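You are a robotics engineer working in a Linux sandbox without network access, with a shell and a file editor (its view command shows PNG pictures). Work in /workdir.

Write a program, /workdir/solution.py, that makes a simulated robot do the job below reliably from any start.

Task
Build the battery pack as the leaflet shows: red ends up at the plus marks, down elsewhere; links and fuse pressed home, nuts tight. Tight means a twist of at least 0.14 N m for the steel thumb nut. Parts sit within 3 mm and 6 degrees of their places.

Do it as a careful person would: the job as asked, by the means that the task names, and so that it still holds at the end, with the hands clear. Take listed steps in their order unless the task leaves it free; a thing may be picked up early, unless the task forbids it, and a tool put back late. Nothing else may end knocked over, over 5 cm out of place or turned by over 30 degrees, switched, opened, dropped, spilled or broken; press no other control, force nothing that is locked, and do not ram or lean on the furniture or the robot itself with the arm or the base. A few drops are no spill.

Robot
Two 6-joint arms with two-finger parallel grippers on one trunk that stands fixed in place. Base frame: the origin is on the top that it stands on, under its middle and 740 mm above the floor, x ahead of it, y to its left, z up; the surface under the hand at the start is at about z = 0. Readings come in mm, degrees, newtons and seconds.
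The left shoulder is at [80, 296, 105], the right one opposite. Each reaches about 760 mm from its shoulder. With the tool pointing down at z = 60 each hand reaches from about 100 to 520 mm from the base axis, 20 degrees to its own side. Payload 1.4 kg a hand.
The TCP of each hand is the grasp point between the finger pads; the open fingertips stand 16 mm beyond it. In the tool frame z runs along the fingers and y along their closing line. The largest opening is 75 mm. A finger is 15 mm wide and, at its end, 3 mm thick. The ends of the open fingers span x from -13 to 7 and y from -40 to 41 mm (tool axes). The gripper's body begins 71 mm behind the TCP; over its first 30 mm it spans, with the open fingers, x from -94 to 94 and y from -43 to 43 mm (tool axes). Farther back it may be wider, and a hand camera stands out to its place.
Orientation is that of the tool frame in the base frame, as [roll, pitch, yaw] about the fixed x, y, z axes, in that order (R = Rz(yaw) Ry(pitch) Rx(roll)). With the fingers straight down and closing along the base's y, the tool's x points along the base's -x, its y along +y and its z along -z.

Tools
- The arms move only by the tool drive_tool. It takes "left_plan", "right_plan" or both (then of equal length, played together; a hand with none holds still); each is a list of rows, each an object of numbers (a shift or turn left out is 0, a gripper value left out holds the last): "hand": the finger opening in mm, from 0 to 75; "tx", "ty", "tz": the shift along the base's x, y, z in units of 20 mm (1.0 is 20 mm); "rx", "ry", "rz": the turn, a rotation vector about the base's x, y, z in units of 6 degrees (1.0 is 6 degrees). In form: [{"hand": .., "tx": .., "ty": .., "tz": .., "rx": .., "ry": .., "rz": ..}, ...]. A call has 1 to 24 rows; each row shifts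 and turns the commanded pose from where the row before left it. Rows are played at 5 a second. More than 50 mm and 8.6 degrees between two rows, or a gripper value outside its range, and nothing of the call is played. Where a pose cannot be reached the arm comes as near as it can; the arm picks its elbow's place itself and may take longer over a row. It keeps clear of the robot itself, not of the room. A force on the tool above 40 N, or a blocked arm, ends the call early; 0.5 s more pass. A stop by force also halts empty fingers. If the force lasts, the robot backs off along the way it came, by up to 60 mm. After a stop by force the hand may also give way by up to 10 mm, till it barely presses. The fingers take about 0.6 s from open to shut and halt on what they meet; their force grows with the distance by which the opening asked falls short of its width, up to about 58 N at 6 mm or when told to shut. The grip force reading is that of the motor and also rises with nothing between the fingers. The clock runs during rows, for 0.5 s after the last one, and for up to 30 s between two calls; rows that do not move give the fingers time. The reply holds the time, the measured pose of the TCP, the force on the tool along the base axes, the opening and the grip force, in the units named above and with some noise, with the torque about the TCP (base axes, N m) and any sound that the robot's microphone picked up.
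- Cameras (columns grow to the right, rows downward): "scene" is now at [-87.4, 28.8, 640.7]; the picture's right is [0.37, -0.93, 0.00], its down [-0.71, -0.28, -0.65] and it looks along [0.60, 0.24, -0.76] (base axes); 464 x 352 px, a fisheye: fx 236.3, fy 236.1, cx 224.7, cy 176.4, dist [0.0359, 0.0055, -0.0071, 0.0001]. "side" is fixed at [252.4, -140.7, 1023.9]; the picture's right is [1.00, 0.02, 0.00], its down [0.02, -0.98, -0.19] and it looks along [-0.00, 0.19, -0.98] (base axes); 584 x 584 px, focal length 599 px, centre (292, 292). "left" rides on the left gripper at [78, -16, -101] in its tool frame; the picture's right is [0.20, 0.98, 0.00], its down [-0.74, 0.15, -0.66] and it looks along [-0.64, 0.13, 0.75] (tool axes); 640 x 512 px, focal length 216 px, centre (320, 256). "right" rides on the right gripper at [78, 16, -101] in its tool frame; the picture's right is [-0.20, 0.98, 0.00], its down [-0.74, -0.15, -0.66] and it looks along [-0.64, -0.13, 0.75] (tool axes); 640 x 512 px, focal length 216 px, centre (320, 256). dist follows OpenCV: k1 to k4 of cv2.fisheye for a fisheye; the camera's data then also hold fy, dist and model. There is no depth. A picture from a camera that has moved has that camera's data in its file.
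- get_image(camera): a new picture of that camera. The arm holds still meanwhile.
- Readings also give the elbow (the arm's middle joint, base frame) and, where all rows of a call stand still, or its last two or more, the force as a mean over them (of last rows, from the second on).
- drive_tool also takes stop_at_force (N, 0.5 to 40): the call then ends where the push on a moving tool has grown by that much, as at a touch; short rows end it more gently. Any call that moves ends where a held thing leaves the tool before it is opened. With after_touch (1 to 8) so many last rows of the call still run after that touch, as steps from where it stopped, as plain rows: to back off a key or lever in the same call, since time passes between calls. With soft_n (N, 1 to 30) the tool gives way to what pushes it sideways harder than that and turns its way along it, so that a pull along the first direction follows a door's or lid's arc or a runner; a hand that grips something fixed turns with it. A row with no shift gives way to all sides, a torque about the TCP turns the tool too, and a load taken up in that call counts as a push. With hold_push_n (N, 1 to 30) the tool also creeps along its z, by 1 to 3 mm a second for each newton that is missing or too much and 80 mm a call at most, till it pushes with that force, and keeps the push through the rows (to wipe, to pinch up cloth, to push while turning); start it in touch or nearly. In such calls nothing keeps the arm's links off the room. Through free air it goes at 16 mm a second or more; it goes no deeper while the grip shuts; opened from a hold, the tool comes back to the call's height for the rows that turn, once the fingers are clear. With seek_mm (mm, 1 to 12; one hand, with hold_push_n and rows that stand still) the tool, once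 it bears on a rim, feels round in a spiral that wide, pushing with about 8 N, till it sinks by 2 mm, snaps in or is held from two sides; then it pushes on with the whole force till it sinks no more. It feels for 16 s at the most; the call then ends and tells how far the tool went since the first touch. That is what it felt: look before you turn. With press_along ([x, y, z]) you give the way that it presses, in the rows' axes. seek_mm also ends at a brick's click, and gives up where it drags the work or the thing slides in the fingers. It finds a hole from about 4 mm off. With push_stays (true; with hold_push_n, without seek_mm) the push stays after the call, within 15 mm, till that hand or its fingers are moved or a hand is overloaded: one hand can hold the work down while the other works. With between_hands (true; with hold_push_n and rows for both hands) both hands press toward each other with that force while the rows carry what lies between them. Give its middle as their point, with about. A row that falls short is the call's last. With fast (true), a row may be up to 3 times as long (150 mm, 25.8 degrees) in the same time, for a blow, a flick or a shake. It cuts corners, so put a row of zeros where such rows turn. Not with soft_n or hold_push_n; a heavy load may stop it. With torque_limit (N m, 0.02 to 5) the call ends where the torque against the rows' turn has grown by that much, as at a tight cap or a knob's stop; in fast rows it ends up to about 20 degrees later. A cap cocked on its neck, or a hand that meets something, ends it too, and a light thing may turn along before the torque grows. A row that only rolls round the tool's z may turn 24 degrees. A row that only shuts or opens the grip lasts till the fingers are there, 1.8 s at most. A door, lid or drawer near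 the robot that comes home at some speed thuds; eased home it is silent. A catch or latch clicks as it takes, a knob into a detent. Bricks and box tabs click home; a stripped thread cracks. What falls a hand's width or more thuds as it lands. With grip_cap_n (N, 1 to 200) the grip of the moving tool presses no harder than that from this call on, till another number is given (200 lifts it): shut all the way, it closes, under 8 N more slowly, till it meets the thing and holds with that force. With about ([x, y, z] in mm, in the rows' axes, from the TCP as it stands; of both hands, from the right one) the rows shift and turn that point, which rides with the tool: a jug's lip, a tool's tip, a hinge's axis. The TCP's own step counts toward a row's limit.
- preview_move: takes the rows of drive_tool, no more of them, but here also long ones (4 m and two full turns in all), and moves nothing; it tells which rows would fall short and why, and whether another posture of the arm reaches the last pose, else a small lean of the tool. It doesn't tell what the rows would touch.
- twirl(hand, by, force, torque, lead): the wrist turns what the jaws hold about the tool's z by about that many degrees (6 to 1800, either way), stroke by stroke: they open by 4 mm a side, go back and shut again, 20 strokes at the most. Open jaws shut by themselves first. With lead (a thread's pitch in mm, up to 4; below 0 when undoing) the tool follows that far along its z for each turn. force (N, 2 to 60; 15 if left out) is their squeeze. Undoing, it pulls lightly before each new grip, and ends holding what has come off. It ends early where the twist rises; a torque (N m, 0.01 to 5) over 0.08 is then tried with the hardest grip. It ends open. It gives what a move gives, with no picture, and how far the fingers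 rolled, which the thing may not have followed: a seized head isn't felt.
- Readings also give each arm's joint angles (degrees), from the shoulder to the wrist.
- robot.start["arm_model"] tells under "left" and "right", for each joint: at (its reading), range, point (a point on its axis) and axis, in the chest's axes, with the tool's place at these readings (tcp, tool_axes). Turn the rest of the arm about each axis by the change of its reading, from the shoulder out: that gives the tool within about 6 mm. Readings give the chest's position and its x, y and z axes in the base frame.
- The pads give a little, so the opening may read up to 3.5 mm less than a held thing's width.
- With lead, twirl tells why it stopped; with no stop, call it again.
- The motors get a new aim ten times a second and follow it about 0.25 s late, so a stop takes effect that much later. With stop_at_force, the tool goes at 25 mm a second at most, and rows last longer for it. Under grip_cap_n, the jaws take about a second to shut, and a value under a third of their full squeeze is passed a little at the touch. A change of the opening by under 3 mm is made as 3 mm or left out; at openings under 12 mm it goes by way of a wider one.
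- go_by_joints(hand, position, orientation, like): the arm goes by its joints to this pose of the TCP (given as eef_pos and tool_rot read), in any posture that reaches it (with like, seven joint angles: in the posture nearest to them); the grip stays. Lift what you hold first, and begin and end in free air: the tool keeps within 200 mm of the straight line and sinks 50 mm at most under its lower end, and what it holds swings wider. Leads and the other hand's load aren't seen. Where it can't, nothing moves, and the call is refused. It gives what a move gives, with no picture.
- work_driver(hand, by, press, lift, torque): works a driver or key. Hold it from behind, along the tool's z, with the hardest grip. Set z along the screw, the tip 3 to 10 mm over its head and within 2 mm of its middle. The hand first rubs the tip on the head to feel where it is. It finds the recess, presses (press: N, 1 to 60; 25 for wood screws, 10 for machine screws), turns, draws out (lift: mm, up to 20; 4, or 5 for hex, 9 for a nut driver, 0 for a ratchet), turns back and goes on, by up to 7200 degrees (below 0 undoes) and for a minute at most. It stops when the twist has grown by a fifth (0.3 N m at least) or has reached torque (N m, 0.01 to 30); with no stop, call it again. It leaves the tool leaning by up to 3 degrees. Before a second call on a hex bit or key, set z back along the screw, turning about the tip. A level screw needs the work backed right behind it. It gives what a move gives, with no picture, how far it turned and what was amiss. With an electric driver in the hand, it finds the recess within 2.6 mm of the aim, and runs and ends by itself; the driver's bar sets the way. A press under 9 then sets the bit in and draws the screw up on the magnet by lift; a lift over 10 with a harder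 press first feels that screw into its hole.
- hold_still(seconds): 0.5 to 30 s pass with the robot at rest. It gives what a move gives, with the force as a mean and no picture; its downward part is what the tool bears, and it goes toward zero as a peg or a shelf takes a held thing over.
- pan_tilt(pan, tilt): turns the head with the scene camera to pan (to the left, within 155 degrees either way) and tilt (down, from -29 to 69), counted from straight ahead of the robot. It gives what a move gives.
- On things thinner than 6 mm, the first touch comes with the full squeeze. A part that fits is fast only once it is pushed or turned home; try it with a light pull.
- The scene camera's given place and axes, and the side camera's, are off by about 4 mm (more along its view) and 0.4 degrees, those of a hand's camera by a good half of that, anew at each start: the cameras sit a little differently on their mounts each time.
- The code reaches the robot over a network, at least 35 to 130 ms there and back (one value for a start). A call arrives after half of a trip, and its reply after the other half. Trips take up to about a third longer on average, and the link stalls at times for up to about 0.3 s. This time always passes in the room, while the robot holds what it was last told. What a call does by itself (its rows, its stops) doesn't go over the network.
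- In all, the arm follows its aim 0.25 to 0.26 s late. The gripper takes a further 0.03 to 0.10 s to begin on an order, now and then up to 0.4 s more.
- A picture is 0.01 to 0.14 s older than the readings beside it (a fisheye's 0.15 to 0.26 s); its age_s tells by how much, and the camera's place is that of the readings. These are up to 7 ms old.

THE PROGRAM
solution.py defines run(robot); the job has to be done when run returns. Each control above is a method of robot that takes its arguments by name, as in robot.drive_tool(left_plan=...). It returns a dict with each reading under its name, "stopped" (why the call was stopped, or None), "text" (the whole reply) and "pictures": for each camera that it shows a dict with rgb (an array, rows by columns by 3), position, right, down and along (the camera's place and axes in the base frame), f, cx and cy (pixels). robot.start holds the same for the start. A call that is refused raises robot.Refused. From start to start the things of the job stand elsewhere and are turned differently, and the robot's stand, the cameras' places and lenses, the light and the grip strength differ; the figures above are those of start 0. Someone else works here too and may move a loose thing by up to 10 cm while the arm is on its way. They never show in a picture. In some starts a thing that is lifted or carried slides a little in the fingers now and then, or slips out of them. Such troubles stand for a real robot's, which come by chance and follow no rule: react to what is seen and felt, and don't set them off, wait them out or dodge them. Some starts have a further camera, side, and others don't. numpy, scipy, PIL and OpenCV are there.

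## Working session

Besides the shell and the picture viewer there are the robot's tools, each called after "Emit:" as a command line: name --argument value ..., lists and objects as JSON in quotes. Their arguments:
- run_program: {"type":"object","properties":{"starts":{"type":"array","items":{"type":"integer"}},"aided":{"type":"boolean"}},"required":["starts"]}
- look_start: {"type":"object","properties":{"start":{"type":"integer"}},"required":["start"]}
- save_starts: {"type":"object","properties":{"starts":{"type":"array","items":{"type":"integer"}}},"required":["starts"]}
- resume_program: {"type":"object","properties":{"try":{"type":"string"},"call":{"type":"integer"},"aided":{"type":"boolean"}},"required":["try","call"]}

Start 0 reads:
time: 0.0
left_eef_pos: [388.8, 219.2, 131.8]
left_tool_rot: [-179.7, 0.3, 179.8]
left_ft_force: [-0.2, 0.3, -0.2]
left_torque: [0.01, 0.04, -0.01]
left_width: 74.9
left_finger_force: 0.1
left_joint angles: [12.1, 24.5, 0.0, 73.1, 82.1, 89.7, 11.9]
left_elbow: [186.0, 273.1, 344.9]
right_eef_pos: [398.2, -297.5, 131.2]
right_tool_rot: [179.7, 0.2, 179.7]
right_ft_force: [-0.5, 0.2, 1.1]
right_torque: [0.03, 0.01, 0.0]
right_width: 74.9
right_finger_force: 0.0
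right_joint angles: [0.2, 24.8, 0.0, 72.8, 82.2, 89.7, 0.5]
right_elbow: [191.2, -300.1, 344.8]
chest position: [-0.1, 0.0, 104.8]
chest axes: [[1.0, 0.0, 0.0], [0.0, 1.0, 0.0], [0.0, 0.0, 1.0]]
head pan, tilt: [21.6, 49.7]
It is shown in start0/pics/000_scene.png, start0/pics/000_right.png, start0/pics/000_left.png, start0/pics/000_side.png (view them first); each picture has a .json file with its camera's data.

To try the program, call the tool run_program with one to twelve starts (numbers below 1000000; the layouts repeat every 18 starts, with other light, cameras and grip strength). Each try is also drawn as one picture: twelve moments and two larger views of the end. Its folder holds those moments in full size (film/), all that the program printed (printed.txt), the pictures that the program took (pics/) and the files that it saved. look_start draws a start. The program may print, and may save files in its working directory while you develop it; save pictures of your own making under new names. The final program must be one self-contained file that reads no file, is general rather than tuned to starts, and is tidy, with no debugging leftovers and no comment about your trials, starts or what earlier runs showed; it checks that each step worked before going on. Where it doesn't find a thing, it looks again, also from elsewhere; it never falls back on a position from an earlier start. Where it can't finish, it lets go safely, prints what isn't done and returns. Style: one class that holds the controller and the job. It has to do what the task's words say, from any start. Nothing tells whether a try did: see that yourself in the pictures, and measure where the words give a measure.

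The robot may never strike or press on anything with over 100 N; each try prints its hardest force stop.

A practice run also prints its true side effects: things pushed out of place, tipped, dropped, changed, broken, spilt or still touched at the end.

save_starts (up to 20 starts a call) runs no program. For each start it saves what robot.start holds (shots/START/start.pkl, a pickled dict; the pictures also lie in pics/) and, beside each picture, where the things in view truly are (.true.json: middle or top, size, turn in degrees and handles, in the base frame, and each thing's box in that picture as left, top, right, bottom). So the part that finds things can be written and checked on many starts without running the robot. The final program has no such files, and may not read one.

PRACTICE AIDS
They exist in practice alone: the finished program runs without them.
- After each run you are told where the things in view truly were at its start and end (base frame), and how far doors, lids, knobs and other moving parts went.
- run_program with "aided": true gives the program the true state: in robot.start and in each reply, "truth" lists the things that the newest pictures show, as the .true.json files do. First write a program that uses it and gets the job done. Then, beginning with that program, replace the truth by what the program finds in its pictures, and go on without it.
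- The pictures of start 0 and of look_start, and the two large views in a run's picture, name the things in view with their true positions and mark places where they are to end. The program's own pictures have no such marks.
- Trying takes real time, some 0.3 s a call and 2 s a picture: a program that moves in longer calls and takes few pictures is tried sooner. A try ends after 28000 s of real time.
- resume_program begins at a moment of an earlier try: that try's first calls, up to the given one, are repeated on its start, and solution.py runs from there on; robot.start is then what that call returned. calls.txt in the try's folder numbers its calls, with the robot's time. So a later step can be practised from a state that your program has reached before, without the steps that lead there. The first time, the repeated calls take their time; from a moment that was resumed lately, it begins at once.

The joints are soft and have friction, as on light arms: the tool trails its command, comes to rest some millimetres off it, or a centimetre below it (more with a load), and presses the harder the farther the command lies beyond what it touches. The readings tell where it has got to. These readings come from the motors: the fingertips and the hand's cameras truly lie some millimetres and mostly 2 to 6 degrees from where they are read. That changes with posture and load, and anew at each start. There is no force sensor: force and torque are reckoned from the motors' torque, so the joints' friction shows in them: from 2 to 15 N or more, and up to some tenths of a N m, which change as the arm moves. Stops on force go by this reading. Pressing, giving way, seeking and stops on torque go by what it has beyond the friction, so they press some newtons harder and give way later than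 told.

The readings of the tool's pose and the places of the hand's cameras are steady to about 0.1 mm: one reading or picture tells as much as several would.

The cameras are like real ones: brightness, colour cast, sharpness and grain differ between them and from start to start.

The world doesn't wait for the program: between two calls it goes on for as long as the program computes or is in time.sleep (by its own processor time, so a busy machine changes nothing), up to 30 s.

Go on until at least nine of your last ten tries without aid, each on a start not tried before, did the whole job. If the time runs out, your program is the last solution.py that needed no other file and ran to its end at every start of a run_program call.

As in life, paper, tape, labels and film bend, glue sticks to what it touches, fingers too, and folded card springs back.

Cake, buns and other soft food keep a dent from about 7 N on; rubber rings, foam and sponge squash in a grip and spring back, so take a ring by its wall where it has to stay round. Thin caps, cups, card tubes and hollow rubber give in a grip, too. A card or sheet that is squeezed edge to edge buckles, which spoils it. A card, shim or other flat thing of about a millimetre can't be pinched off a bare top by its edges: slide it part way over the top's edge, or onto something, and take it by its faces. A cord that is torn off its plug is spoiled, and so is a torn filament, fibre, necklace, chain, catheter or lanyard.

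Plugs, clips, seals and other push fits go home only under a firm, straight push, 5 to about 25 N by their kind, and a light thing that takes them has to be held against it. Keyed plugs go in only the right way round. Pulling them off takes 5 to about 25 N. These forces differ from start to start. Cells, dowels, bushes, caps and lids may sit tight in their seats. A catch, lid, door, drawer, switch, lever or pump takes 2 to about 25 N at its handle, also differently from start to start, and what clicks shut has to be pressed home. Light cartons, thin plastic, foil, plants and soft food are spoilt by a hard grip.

```bash
cd /workdir; ls -laR . | head -60; for f in start0/pics/*.json; do echo $f; cat $f; echo; done; nproc; python3 -V; pip list 2>/dev/null
```

```text
.:
total 16
drwxr-xr-x  4 agent agent 4096 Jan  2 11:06 .
drwxr-xr-x 22 root  root  4096 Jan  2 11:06 ..
drwxr-xr-x  2 agent agent 4096 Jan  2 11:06 pics
drwxr-xr-x  3 agent agent 4096 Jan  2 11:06 start0

./pics:
total 8
drwxr-xr-x 2 agent agent 4096 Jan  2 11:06 .
drwxr-xr-x 4 agent agent 4096 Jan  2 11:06 ..

./start0:
total 12
drwxr-xr-x 3 agent agent 4096 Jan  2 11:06 .
drwxr-xr-x 4 agent agent 4096 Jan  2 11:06 ..
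drwxr-xr-x 2 agent agent 4096 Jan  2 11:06 pics

./start0/pics:
total 1692
drwxr-xr-x 2 agent agent   4096 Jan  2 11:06 .
drwxr-xr-x 3 agent agent   4096 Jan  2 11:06 ..
-rw-r--r-- 1 agent agent    196 Jan  1  1970 000_left.json
-rw-r--r-- 1 agent agent 474177 Jan  1  1970 000_left.png
-rw-r--r-- 1 agent agent    196 Jan  1  1970 000_right.json
-rw-r--r-- 1 agent agent 456479 Jan  1  1970 000_right.png
-rw-r--r-- 1 agent agent    269 Jan  1  1970 000_scene.json
-rw-r--r-- 1 agent agent 246300 Jan  1  1970 000_scene.png
-rw-r--r-- 1 agent agent    195 Jan  1  1970 000_side.json
-rw-r--r-- 1 agent agent 520901 Jan  1  1970 000_side.png
start0/pics/000_left.json
{"position": [310.1, 204.2, 232.9], "right": [-0.1977, 0.9802, -0.0064], "down": [0.7363, 0.1528, 0.6592], "along": [0.6472, 0.1256, -0.7519], "f": 215.7, "cx": 320.0, "cy": 256.0, "age_s": 0.013}
start0/pics/000_right.json
{"position": [320.4, -280.0, 231.6], "right": [0.2099, 0.9777, 0.0068], "down": [0.735, -0.1624, 0.6584], "along": [0.6449, -0.1331, -0.7526], "f": 215.7, "cx": 320.0, "cy": 256.0, "age_s": 0.015}
start0/pics/000_scene.json
{"position": [-87.4, 28.8, 640.7], "right": [0.3686, -0.9296, 0.0], "down": [-0.7085, -0.281, -0.6474], "along": [0.6018, 0.2387, -0.7621], "f": 236.3, "cx": 224.7, "cy": 176.4, "fy": 236.1, "dist": [0.0359, 0.0055, -0.0071, 0.0001], "model": "fisheye", "age_s": 0.178}
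start0/pics/000_side.json
{"position": [252.4, -140.7, 1023.9], "right": [0.9999, 0.016, 0.0], "down": [0.0157, -0.9808, -0.1944], "along": [-0.0031, 0.1944, -0.9809], "f": 598.6, "cx": 292.0, "cy": 292.0, "age_s": 0.041}
2
Python 3.13.15
```

View /workdir/start0/pics/000_scene.png

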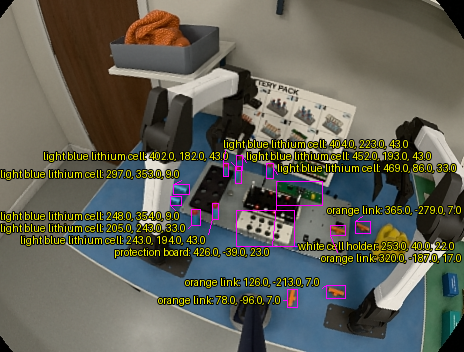

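View /workdir/start0/pics/000_right.png

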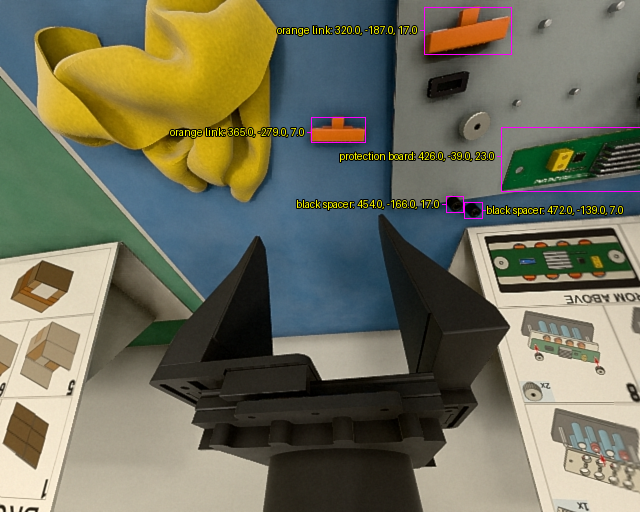

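View /workdir/start0/pics/000_left.png

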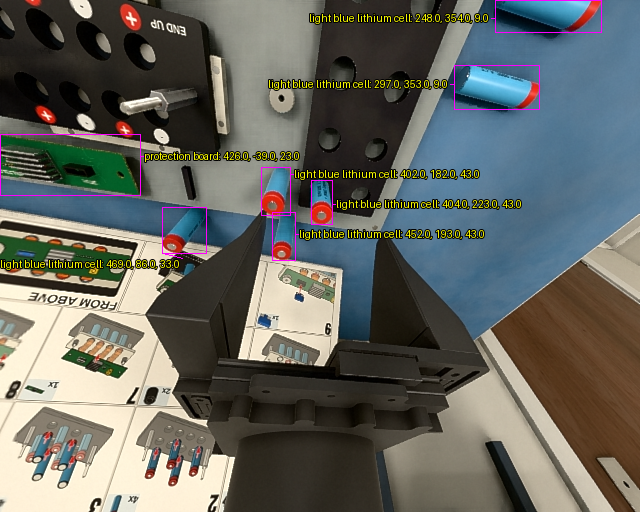

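View /workdir/start0/pics/000_side.png

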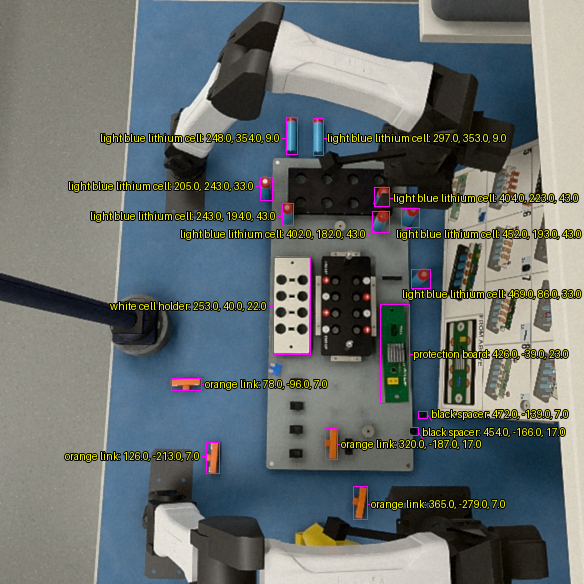

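Emit:
save_starts --starts '[0,1,2,3,4,5,6,7,8,9,10,11,12,13,14,15,16,17]'

```text
shots/0: start.pkl, pics/000_scene.true.json, pics/000_right.true.json, pics/000_left.true.json, pics/000_side.true.json
shots/1: start.pkl, pics/000_scene.true.json, pics/000_right.true.json, pics/000_left.true.json, pics/000_side.true.json
shots/2: start.pkl, pics/000_scene.true.json, pics/000_right.true.json, pics/000_left.true.json, pics/000_side.true.json
shots/3: start.pkl, pics/000_scene.true.json, pics/000_right.true.json, pics/000_left.true.json, pics/000_side.true.json
shots/4: start.pkl, pics/000_scene.true.json, pics/000_right.true.json, pics/000_left.true.json, pics/000_side.true.json
shots/5: start.pkl, pics/000_scene.true.json, pics/000_right.true.json, pics/000_left.true.json, pics/000_side.true.json
shots/6: start.pkl, pics/000_scene.true.json, pics/000_right.true.json, pics/000_left.true.json, pics/000_side.true.json
shots/7: start.pkl, pics/000_scene.true.json, pics/000_right.true.json, pics/000_left.true.json, pics/000_side.true.json
shots/8: start.pkl, pics/000_scene.true.json, pics/000_right.true.json, pics/000_left.true.json, pics/000_side.true.json
shots/9: start.pkl, pics/000_scene.true.json, pics/000_right.true.json, pics/000_left.true.json, pics/000_side.true.json
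shots/10: start.pkl, pics/000_scene.true.json, pics/000_right.true.json, pics/000_left.true.json, pics/000_side.true.json
shots/11: start.pkl, pics/000_scene.true.json, pics/000_right.true.json, pics/000_left.true.json, pics/000_side.true.json
shots/12: start.pkl, pics/000_scene.true.json, pics/000_right.true.json, pics/000_left.true.json, pics/000_side.true.json
shots/13: start.pkl, pics/000_scene.true.json, pics/000_right.true.json, pics/000_left.true.json, pics/000_side.true.json
shots/14: start.pkl, pics/000_scene.true.json, pics/000_right.true.json, pics/000_left.true.json, pics/000_side.true.json
shots/15: start.pkl, pics/000_scene.true.json, pics/000_right.true.json, pics/000_left.true.json, pics/000_side.true.json
shots/16: start.pkl, pics/000_scene.true.json, pics/000_right.true.json, pics/000_left.true.json, pics/000_side.true.json
shots/17: start.pkl, pics/000_scene.true.json, pics/000_right.true.json, pics/000_left.true.json, pics/000_side.true.json
```

```bash
cd /workdir; python3 -c "
import numpy, scipy, PIL, cv2; print(numpy.__version__, scipy.__version__, PIL.__version__, cv2.__version__)"; python3 -c "import matplotlib; print(matplotlib.__version__)"; python3 -c "import sklearn"; python3 -c "import torch"; which gcc g++ cc; free -g; df -h .
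```

```text
2.3.5 1.16.1 12.3.0 4.12.0
               total        used        free      shared  buff/cache   available
Mem:               3           0           3           0           0           3
Swap:              0           0           0
Filesystem      Size  Used Avail Use% Mounted on
/dev/vda        252G  1.4G   80G   2% /Traceback (most recent call last):
  File "<string>", line 1, in <module>
    import matplotlib; print(matplotlib.__version__)
    ^^^^^^^^^^^^^^^^^
ModuleNotFoundError: No module named 'matplotlib'
Traceback (most recent call last):
  File "<string>", line 1, in <module>
    import sklearn
ModuleNotFoundError: No module named 'sklearn'
Traceback (most recent call last):
  File "<string>", line 1, in <module>
    import torch
ModuleNotFoundError: No module named 'torch'
which: no gcc in (/usr/local/sbin:/usr/local/bin:/usr/sbin:/usr/bin:/sbin:/bin)
which: no g++ in (/usr/local/sbin:/usr/local/bin:/usr/sbin:/usr/bin:/sbin:/bin)
which: no cc in (/usr/local/sbin:/usr/local/bin:/usr/sbin:/usr/bin:/sbin:/bin)
```

```bash
cd /workdir; ls -R shots/0 | head -30; cat shots/0/pics/000_side.true.json; echo; python3 -c "
import pickle
d=pickle.load(open('shots/0/start.pkl','rb'))
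for k,v in d.items():
    if k=='pictures':
        for c,p in v.items(): print(c,{kk:(vv if kk!='rgb' else vv.shape) for kk,vv in p.items()})
    else: print(k,repr(v))
"
```

```text
shots/0:
pics
start.pkl

shots/0/pics:
000_left.json
000_left.png
000_left.true.json
000_right.json
000_right.png
000_right.true.json
000_scene.json
000_scene.png
000_scene.true.json
000_side.json
000_side.png
000_side.true.json
{"time_s": 0.0, "things": [{"name": "light blue lithium cell", "centre": [248.0, 354.0, 9.0], "size": [18.0, 18.0, 65.0], "yaw": 0.0, "tilt": 90, "foot_top_z": [-2.0, 20.0], "box": [286, 117, 297, 154]}, {"name": "light blue lithium cell", "centre": [297.0, 353.0, 9.0], "size": [18.0, 18.0, 65.0], "yaw": 0.0, "tilt": 90, "foot_top_z": [-2.0, 20.0], "box": [313, 118, 323, 155]}, {"name": "light blue lithium cell", "centre": [205.0, 243.0, 33.0], "size": [18.0, 18.0, 65.0], "yaw": 61.0, "tilt": 0, "foot_top_z": [0.0, 65.0], "box": [260, 177, 272, 200]}, {"name": "light blue lithium cell", "centre": [243.0, 194.0, 43.0], "size": [18.0, 18.0, 65.0], "yaw": -179.0, "tilt": 0, "foot_top_z": [10.0, 75.0], "box": [282, 203, 293, 225]}, {"name": "light blue lithium cell", "centre": [452.0, 193.0, 43.0], "size": [18.0, 18.0, 65.0], "yaw": 124.0, "tilt": 0, "foot_top_z": [10.0, 75.0], "box": [401, 208, 419, 227]}, {"name": "light blue lithium cell", "centre": [402.0, 182.0, 43.0], "size": [18.0, 18.0, 65.0], "yaw": 166.0, "tilt": 0, "foot_top_z": [10.0, 75.0], "box": [372, 211, 389, 232]}, {"name": "light blue lithium cell", "centre": [469.0, 86.0, 33.0], "size": [18.0, 18.0, 65.0], "yaw": 169.0, "tilt": 0, "foot_top_z": [0.0, 65.0], "box": [411, 269, 430, 288]}, {"name": "light blue lithium cell", "centre": [404.0, 223.0, 43.0], "size": [18.0, 18.0, 65.0], "yaw": -90.0, "tilt":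 0, "foot_top_z": [10.0, 75.0], "box": [374, 187, 389, 206]}, {"name": "white cell holder", "centre": [253.0, 40.0, 22.0], "size": [164.0, 60.0, 8.0], "yaw": -90.0, "tilt": 0, "foot_top_z": [18.0, 26.0], "box": [273, 257, 310, 354]}, {"name": "black spacer", "centre": [472.0, -139.0, 7.0], "size": [11.0, 11.0, 14.0], "yaw": 28.0, "tilt": 0, "foot_top_z": [0.0, 14.0], "box": [418, 411, 427, 418]}, {"name": "black spacer", "centre": [454.0, -166.0, 17.0], "size": [11.0, 11.0, 14.0], "yaw": -126.0, "tilt": 0, "foot_top_z": [10.0, 24.0], "box": [409, 427, 418, 435]}, {"name": "protection board", "centre": [426.0, -39.0, 23.0], "size": [164.0, 40.0, 14.0], "yaw": 93.0, "tilt": 4, "foot_top_z": [10.0, 36.0], "box": [380, 304, 409, 403]}, {"name": "orange link", "centre": [320.0, -187.0, 17.0], "size": [13.0, 48.0, 18.0], "yaw": 177.0, "tilt": 90, "foot_top_z": [10.0, 23.0], "box": [325, 428, 337, 459]}, {"name": "orange link", "centre": [365.0, -279.0, 7.0], "size": [13.0, 48.0, 18.0], "yaw": 170.0, "tilt": 90, "foot_top_z": [0.0, 13.0], "box": [353, 486, 367, 519]}, {"name": "orange link", "centre": [78.0, -96.0, 7.0], "size": [13.0, 48.0, 18.0], "yaw": -86.0, "tilt": 90, "foot_top_z": [0.0, 13.0], "box": [171, 378, 201, 390]}, {"name": "orange link", "centre": [126.0, -213.0, 7.0], "size": [13.0, 48.0, 18.0], "yaw": 177.0, "tilt": 90, "foot_top_z": [0.0, 13.0], "box": [206, 442, 219, 473]}]}
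stopped None
text 'time: 0.0\nleft_eef_pos: [388.8, 219.2, 131.8]\nleft_tool_rot: [-179.7, 0.3, 179.8]\nleft_ft_force: [-0.2, 0.3, -0.2]\nleft_torque: [0.01, 0.04, -0.01]\nleft_width: 74.9\nleft_finger_force: 0.1\nleft_joint angles: [12.1, 24.5, 0.0, 73.1, 82.1, 89.7, 11.9]\nleft_elbow: [186.0, 273.1, 344.9]\nright_eef_pos: [398.2, -297.5, 131.2]\nright_tool_rot: [179.7, 0.2, 179.7]\nright_ft_force: [-0.5, 0.2, 1.1]\nright_torque: [0.03, 0.01, 0.0]\nright_width: 74.9\nright_finger_force: 0.0\nright_joint angles: [0.2, 24.8, 0.0, 72.8, 82.2, 89.7, 0.5]\nright_elbow: [191.2, -300.1, 344.8]\nchest position: [-0.1, 0.0, 104.8]\nchest axes: [[1.0, 0.0, 0.0], [0.0, 1.0, 0.0], [0.0, 0.0, 1.0]]\nhead pan, tilt: [21.6, 49.7]'
time 0.0
left_eef_pos [388.8, 219.2, 131.8]
left_tool_rot [-179.7, 0.3, 179.8]
left_ft_force [-0.2, 0.3, -0.2]
left_torque [0.01, 0.04, -0.01]
left_width 74.9
left_finger_force 0.1
left_joint angles [12.1, 24.5, 0.0, 73.1, 82.1, 89.7, 11.9]
left_elbow [186.0, 273.1, 344.9]
right_eef_pos [398.2, -297.5, 131.2]
right_tool_rot [179.7, 0.2, 179.7]
right_ft_force [-0.5, 0.2, 1.1]
right_torque [0.03, 0.01, 0.0]
right_width 74.9
right_finger_force 0.0
right_joint angles [0.2, 24.8, 0.0, 72.8, 82.2, 89.7, 0.5]
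right_elbow [191.2, -300.1, 344.8]
chest position [-0.1, 0.0, 104.8]
chest axes [[1.0, 0.0, 0.0], [0.0, 1.0, 0.0], [0.0, 0.0, 1.0]]
head pan, tilt [21.6, 49.7]
scene {'position': array([-87.4,  28.8, 640.7]), 'right': array([ 0.3686, -0.9296,  0.    ]), 'down': array([-0.7085, -0.281 , -0.6474]), 'along': array([ 0.6018,  0.2387, -0.7621]), 'f': 236.3, 'cx': 224.7, 'cy': 176.4, 'fy': 236.1, 'dist': array([ 0.0359,  0.0055, -0.0071,  0.0001]), 'model': 'fisheye', 'age_s': 0.178, 'rgb': (352, 464, 3)}
right {'position': array([ 320.4, -280. ,  231.6]), 'right': array([0.2099, 0.9777, 0.0068]), 'down': array([ 0.735 , -0.1624,  0.6584]), 'along': array([ 0.6449, -0.1331, -0.7526]), 'f': 215.7, 'cx': 320.0, 'cy': 256.0, 'age_s': 0.015, 'rgb': (512, 640, 3)}
left {'position': array([310.1, 204.2, 232.9]), 'right': array([-0.1977,  0.9802, -0.0064]), 'down': array([0.7363, 0.1528, 0.6592]), 'along': array([ 0.6472,  0.1256, -0.7519]), 'f': 215.7, 'cx': 320.0, 'cy': 256.0, 'age_s': 0.013, 'rgb': (512, 640, 3)}
side {'position': array([ 252.4, -140.7, 1023.9]), 'right': array([0.9999, 0.016 , 0.    ]), 'down': array([ 0.0157, -0.9808, -0.1944]), 'along': array([-0.0031,  0.1944, -0.9809]), 'f': 598.6, 'cx': 292.0, 'cy': 292.0, 'age_s': 0.041, 'rgb': (584, 584, 3)}
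arm_model {'left': {'at': [12.13, 24.47, 0.01, 73.12, 82.09, 89.71, 11.89], 'range': [[-148.0, 173.0], [-88.0, 118.0], [0.0, 0.0], [2.0, 175.0], [-88.0, 88.0], [2.0, 178.0], [-118.0, 118.0]], 'point': [[60.0, 300.0, -40.9], [79.5, 295.8, 0.0], [79.5, 295.8, 0.0], [186.5, 272.8, 240.3], [431.6, 220.1, 267.4], [470.7, 211.7, 193.7], [432.2, 219.8, 158.1]], 'axis': [[0.0, 0.0, -1.0], [0.2101, 0.9777, 0.0], [0.0, 0.0, 0.0], [0.2101, 0.9777, 0.0], [0.2101, 0.9777, 0.0], [0.9777, -0.2101, 0.0056], [-0.0044, 0.0061, 1.0]], 'slides': [False, False, False, False, False, False, False], 'tcp': [388.8, 219.2, 26.9], 'tool_axes': [[-1.0, 0.0042, -0.0044], [0.0043, 1.0, -0.0061], [0.0044, -0.0061, -1.0]]}, 'right': {'at': [0.19, 24.83, 0.0, 72.81, 82.18, 89.69, 0.53], 'range': [[-148.0, 173.0], [-88.0, 118.0], [0.0, 0.0], [2.0, 175.0], [-88.0, 88.0], [2.0, 178.0], [-118.0, 118.0]], 'point': [[60.0, -300.0, -40.9], [80.0, -299.9, 0.0], [80.0, -299.9, 0.0], [190.8, -299.5, 239.6], [441.6, -298.7, 266.6], [481.4, -298.6, 192.7], [442.0, -298.5, 157.3]], 'axis': [[0.0, 0.0, 1.0], [-0.0033, 1.0, 0.0], [0.0, 0.0, 0.0], [-0.0033, 1.0, 0.0], [-0.0033, 1.0, 0.0], [-1.0, -0.0033, -0.0033], [0.0033, 0.0055, -1.0]], 'slides': [False, False, False, False, False, False, False], 'tcp': [398.4, -297.6, 26.1], 'tool_axes': [[-1.0, 0.0059, -0.0033], [0.0059, 1.0, 0.0055], [0.0033, 0.0055, -1.0]]}}
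```

```bash
cd /workdir; mkdir -p v; cat > util.py <<'E'
import numpy as np, cv2, pickle, json, glob, os
from PIL import Image
def load(n): return pickle.load(open(f'/workdir/shots/{n}/start.pkl','rb'))
def truth(n):
    out={}
    for f in glob.glob(f'/workdir/shots/{n}/pics/*.true.json'):
        for t in json.load(open(f))['things']:
            out[(t['name'],tuple(t['centre']))]=t
    return list(out.values())
def save(name,rgb): Image.fromarray(np.ascontiguousarray(rgb).astype(np.uint8)).save('/workdir/v/'+name+'.png')
def up(rgb,k): return cv2.resize(rgb,None,fx=k,fy=k,interpolation=cv2.INTER_CUBIC)
def mosaic(ims,cols):
    h=max(i.shape[0] for i in ims); w=max(i.shape[1] for i in ims)
    rows=(len(ims)+cols-1)//cols
    M=np.zeros((rows*h,cols*w,3),np.uint8)
    for k,i in enumerate(ims):
        if i.ndim==2: i=np.dstack([i]*3)
        M[k//cols*h:k//cols*h+i.shape[0],k%cols*w:k%cols*w+i.shape[1]]=i
    return M
E
python3 -c "
from util import *
for n in range(18):
    d=load(n); print(n,list(d['pictures']),d['left_eef_pos'],d['right_eef_pos'],d['head pan, tilt'], d['pictures']['scene']['position'],d['pictures']['scene']['f'],d['pictures']['left']['f'],d['pictures']['right']['f'])
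for k in range(2):
  save(f'sides{k}',mosaic([load(n)['pictures'].get('side',load(n)['pictures']['scene'])['rgb'] for n in range(9*k,9*k+9)],3))
d=load(0)
save('a',up(d['pictures']['side']['rgb'][100:540,150:584],3))
save('b',up(d['pictures']['scene']['rgb'],3))
"
```

```text
0 ['scene', 'right', 'left', 'side'] [388.8, 219.2, 131.8] [398.2, -297.5, 131.2] [21.6, 49.7] [-87.4  28.8 640.7] 236.3 215.7 215.7
1 ['scene', 'right', 'left', 'side'] [237.9, 462.2, 126.1] [398.2, -297.7, 131.4] [11.8, 68.5] [-104.5   11.6  618.2] 236.3 215.7 215.7
2 ['scene', 'right', 'left', 'side'] [307.9, 297.1, 295.0] [397.1, -297.1, 132.1] [15.3, 68.8] [-105.6   14.9  618. ] 236.3 215.7 215.7
3 ['scene', 'right', 'left', 'side'] [238.8, 461.5, 137.5] [397.5, -297.8, 129.6] [-35.8, 68.8] [-114.4  -33.   618. ] 236.3 215.7 215.7
4 ['scene', 'right', 'left', 'side'] [300.1, 241.8, 131.2] [399.3, -297.4, 130.8] [2.9, 42.6] [-76.    4.3 650.7] 236.3 215.7 215.7
5 ['scene', 'right', 'left', 'side'] [398.0, 297.1, 136.4] [398.5, -297.6, 131.2] [24.0, 44.9] [-84.9  33.4 647.3] 236.3 215.7 215.7
6 ['scene', 'right', 'left', 'side'] [238.4, 461.4, 131.4] [398.1, -297.6, 130.8] [18.5, 60.3] [-96.6  21.2 627.1] 236.3 215.7 215.7
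7 ['scene', 'right', 'left', 'side'] [307.5, 297.2, 295.0] [397.6, -297.1, 131.0] [-5.6, 58.5] [-91.3  -6.7 629.2] 236.3 215.7 215.7
8 ['scene', 'right', 'left', 'side'] [397.4, 297.0, 132.9] [398.4, -297.6, 131.3] [42.6, 68.8] [-118.5   38.2  618. ] 236.3 215.7 215.7
9 ['scene', 'right', 'left', 'side'] [389.7, 218.9, 131.6] [398.1, -297.9, 131.2] [-18.6, 42.1] [-79.9 -26.9 651.4] 236.3 215.7 215.7
10 ['scene', 'right', 'left', 'side'] [237.5, 461.1, 131.5] [396.6, -297.4, 131.2] [-19.8, 45.4] [-82.9 -27.7 646.6] 236.3 215.7 215.7
11 ['scene', 'right', 'left', 'side'] [398.3, 297.2, 134.2] [396.9, -297.3, 132.0] [20.6, 61.4] [-98.6  23.  625.9] 236.3 215.7 215.7
12 ['scene', 'right', 'left', 'side'] [308.8, 297.4, 113.3] [398.2, -297.4, 131.2] [-15.6, 68.8] [-105.8  -15.2  618.1] 236.3 215.7 215.7
13 ['scene', 'right', 'left', 'side'] [388.9, 218.8, 132.0] [399.1, -296.6, 131.2] [-4.0, 47.8] [-80.4  -5.6 643.2] 236.3 215.7 215.7
14 ['scene', 'right', 'left', 'side'] [398.9, 296.8, 132.7] [398.9, -296.3, 131.1] [-6.2, 51.8] [-84.4  -8.1 637.7] 236.3 215.7 215.7
15 ['scene', 'right', 'left', 'side'] [388.4, 218.7, 131.5] [399.4, -297.3, 130.8] [16.8, 63.5] [-99.6  18.2 623.5] 236.3 215.7 215.7
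16 ['scene', 'right', 'left', 'side'] [238.8, 460.7, 130.3] [398.9, -298.0, 130.8] [-4.4, 68.8] [-103.8   -4.3  618. ] 236.3 215.7 215.7
17 ['scene', 'right', 'left', 'side'] [388.0, 219.4, 133.6] [397.3, -297.5, 132.3] [-14.5, 68.8] [-105.4  -14.1  618. ] 236.3 215.7 215.7
```

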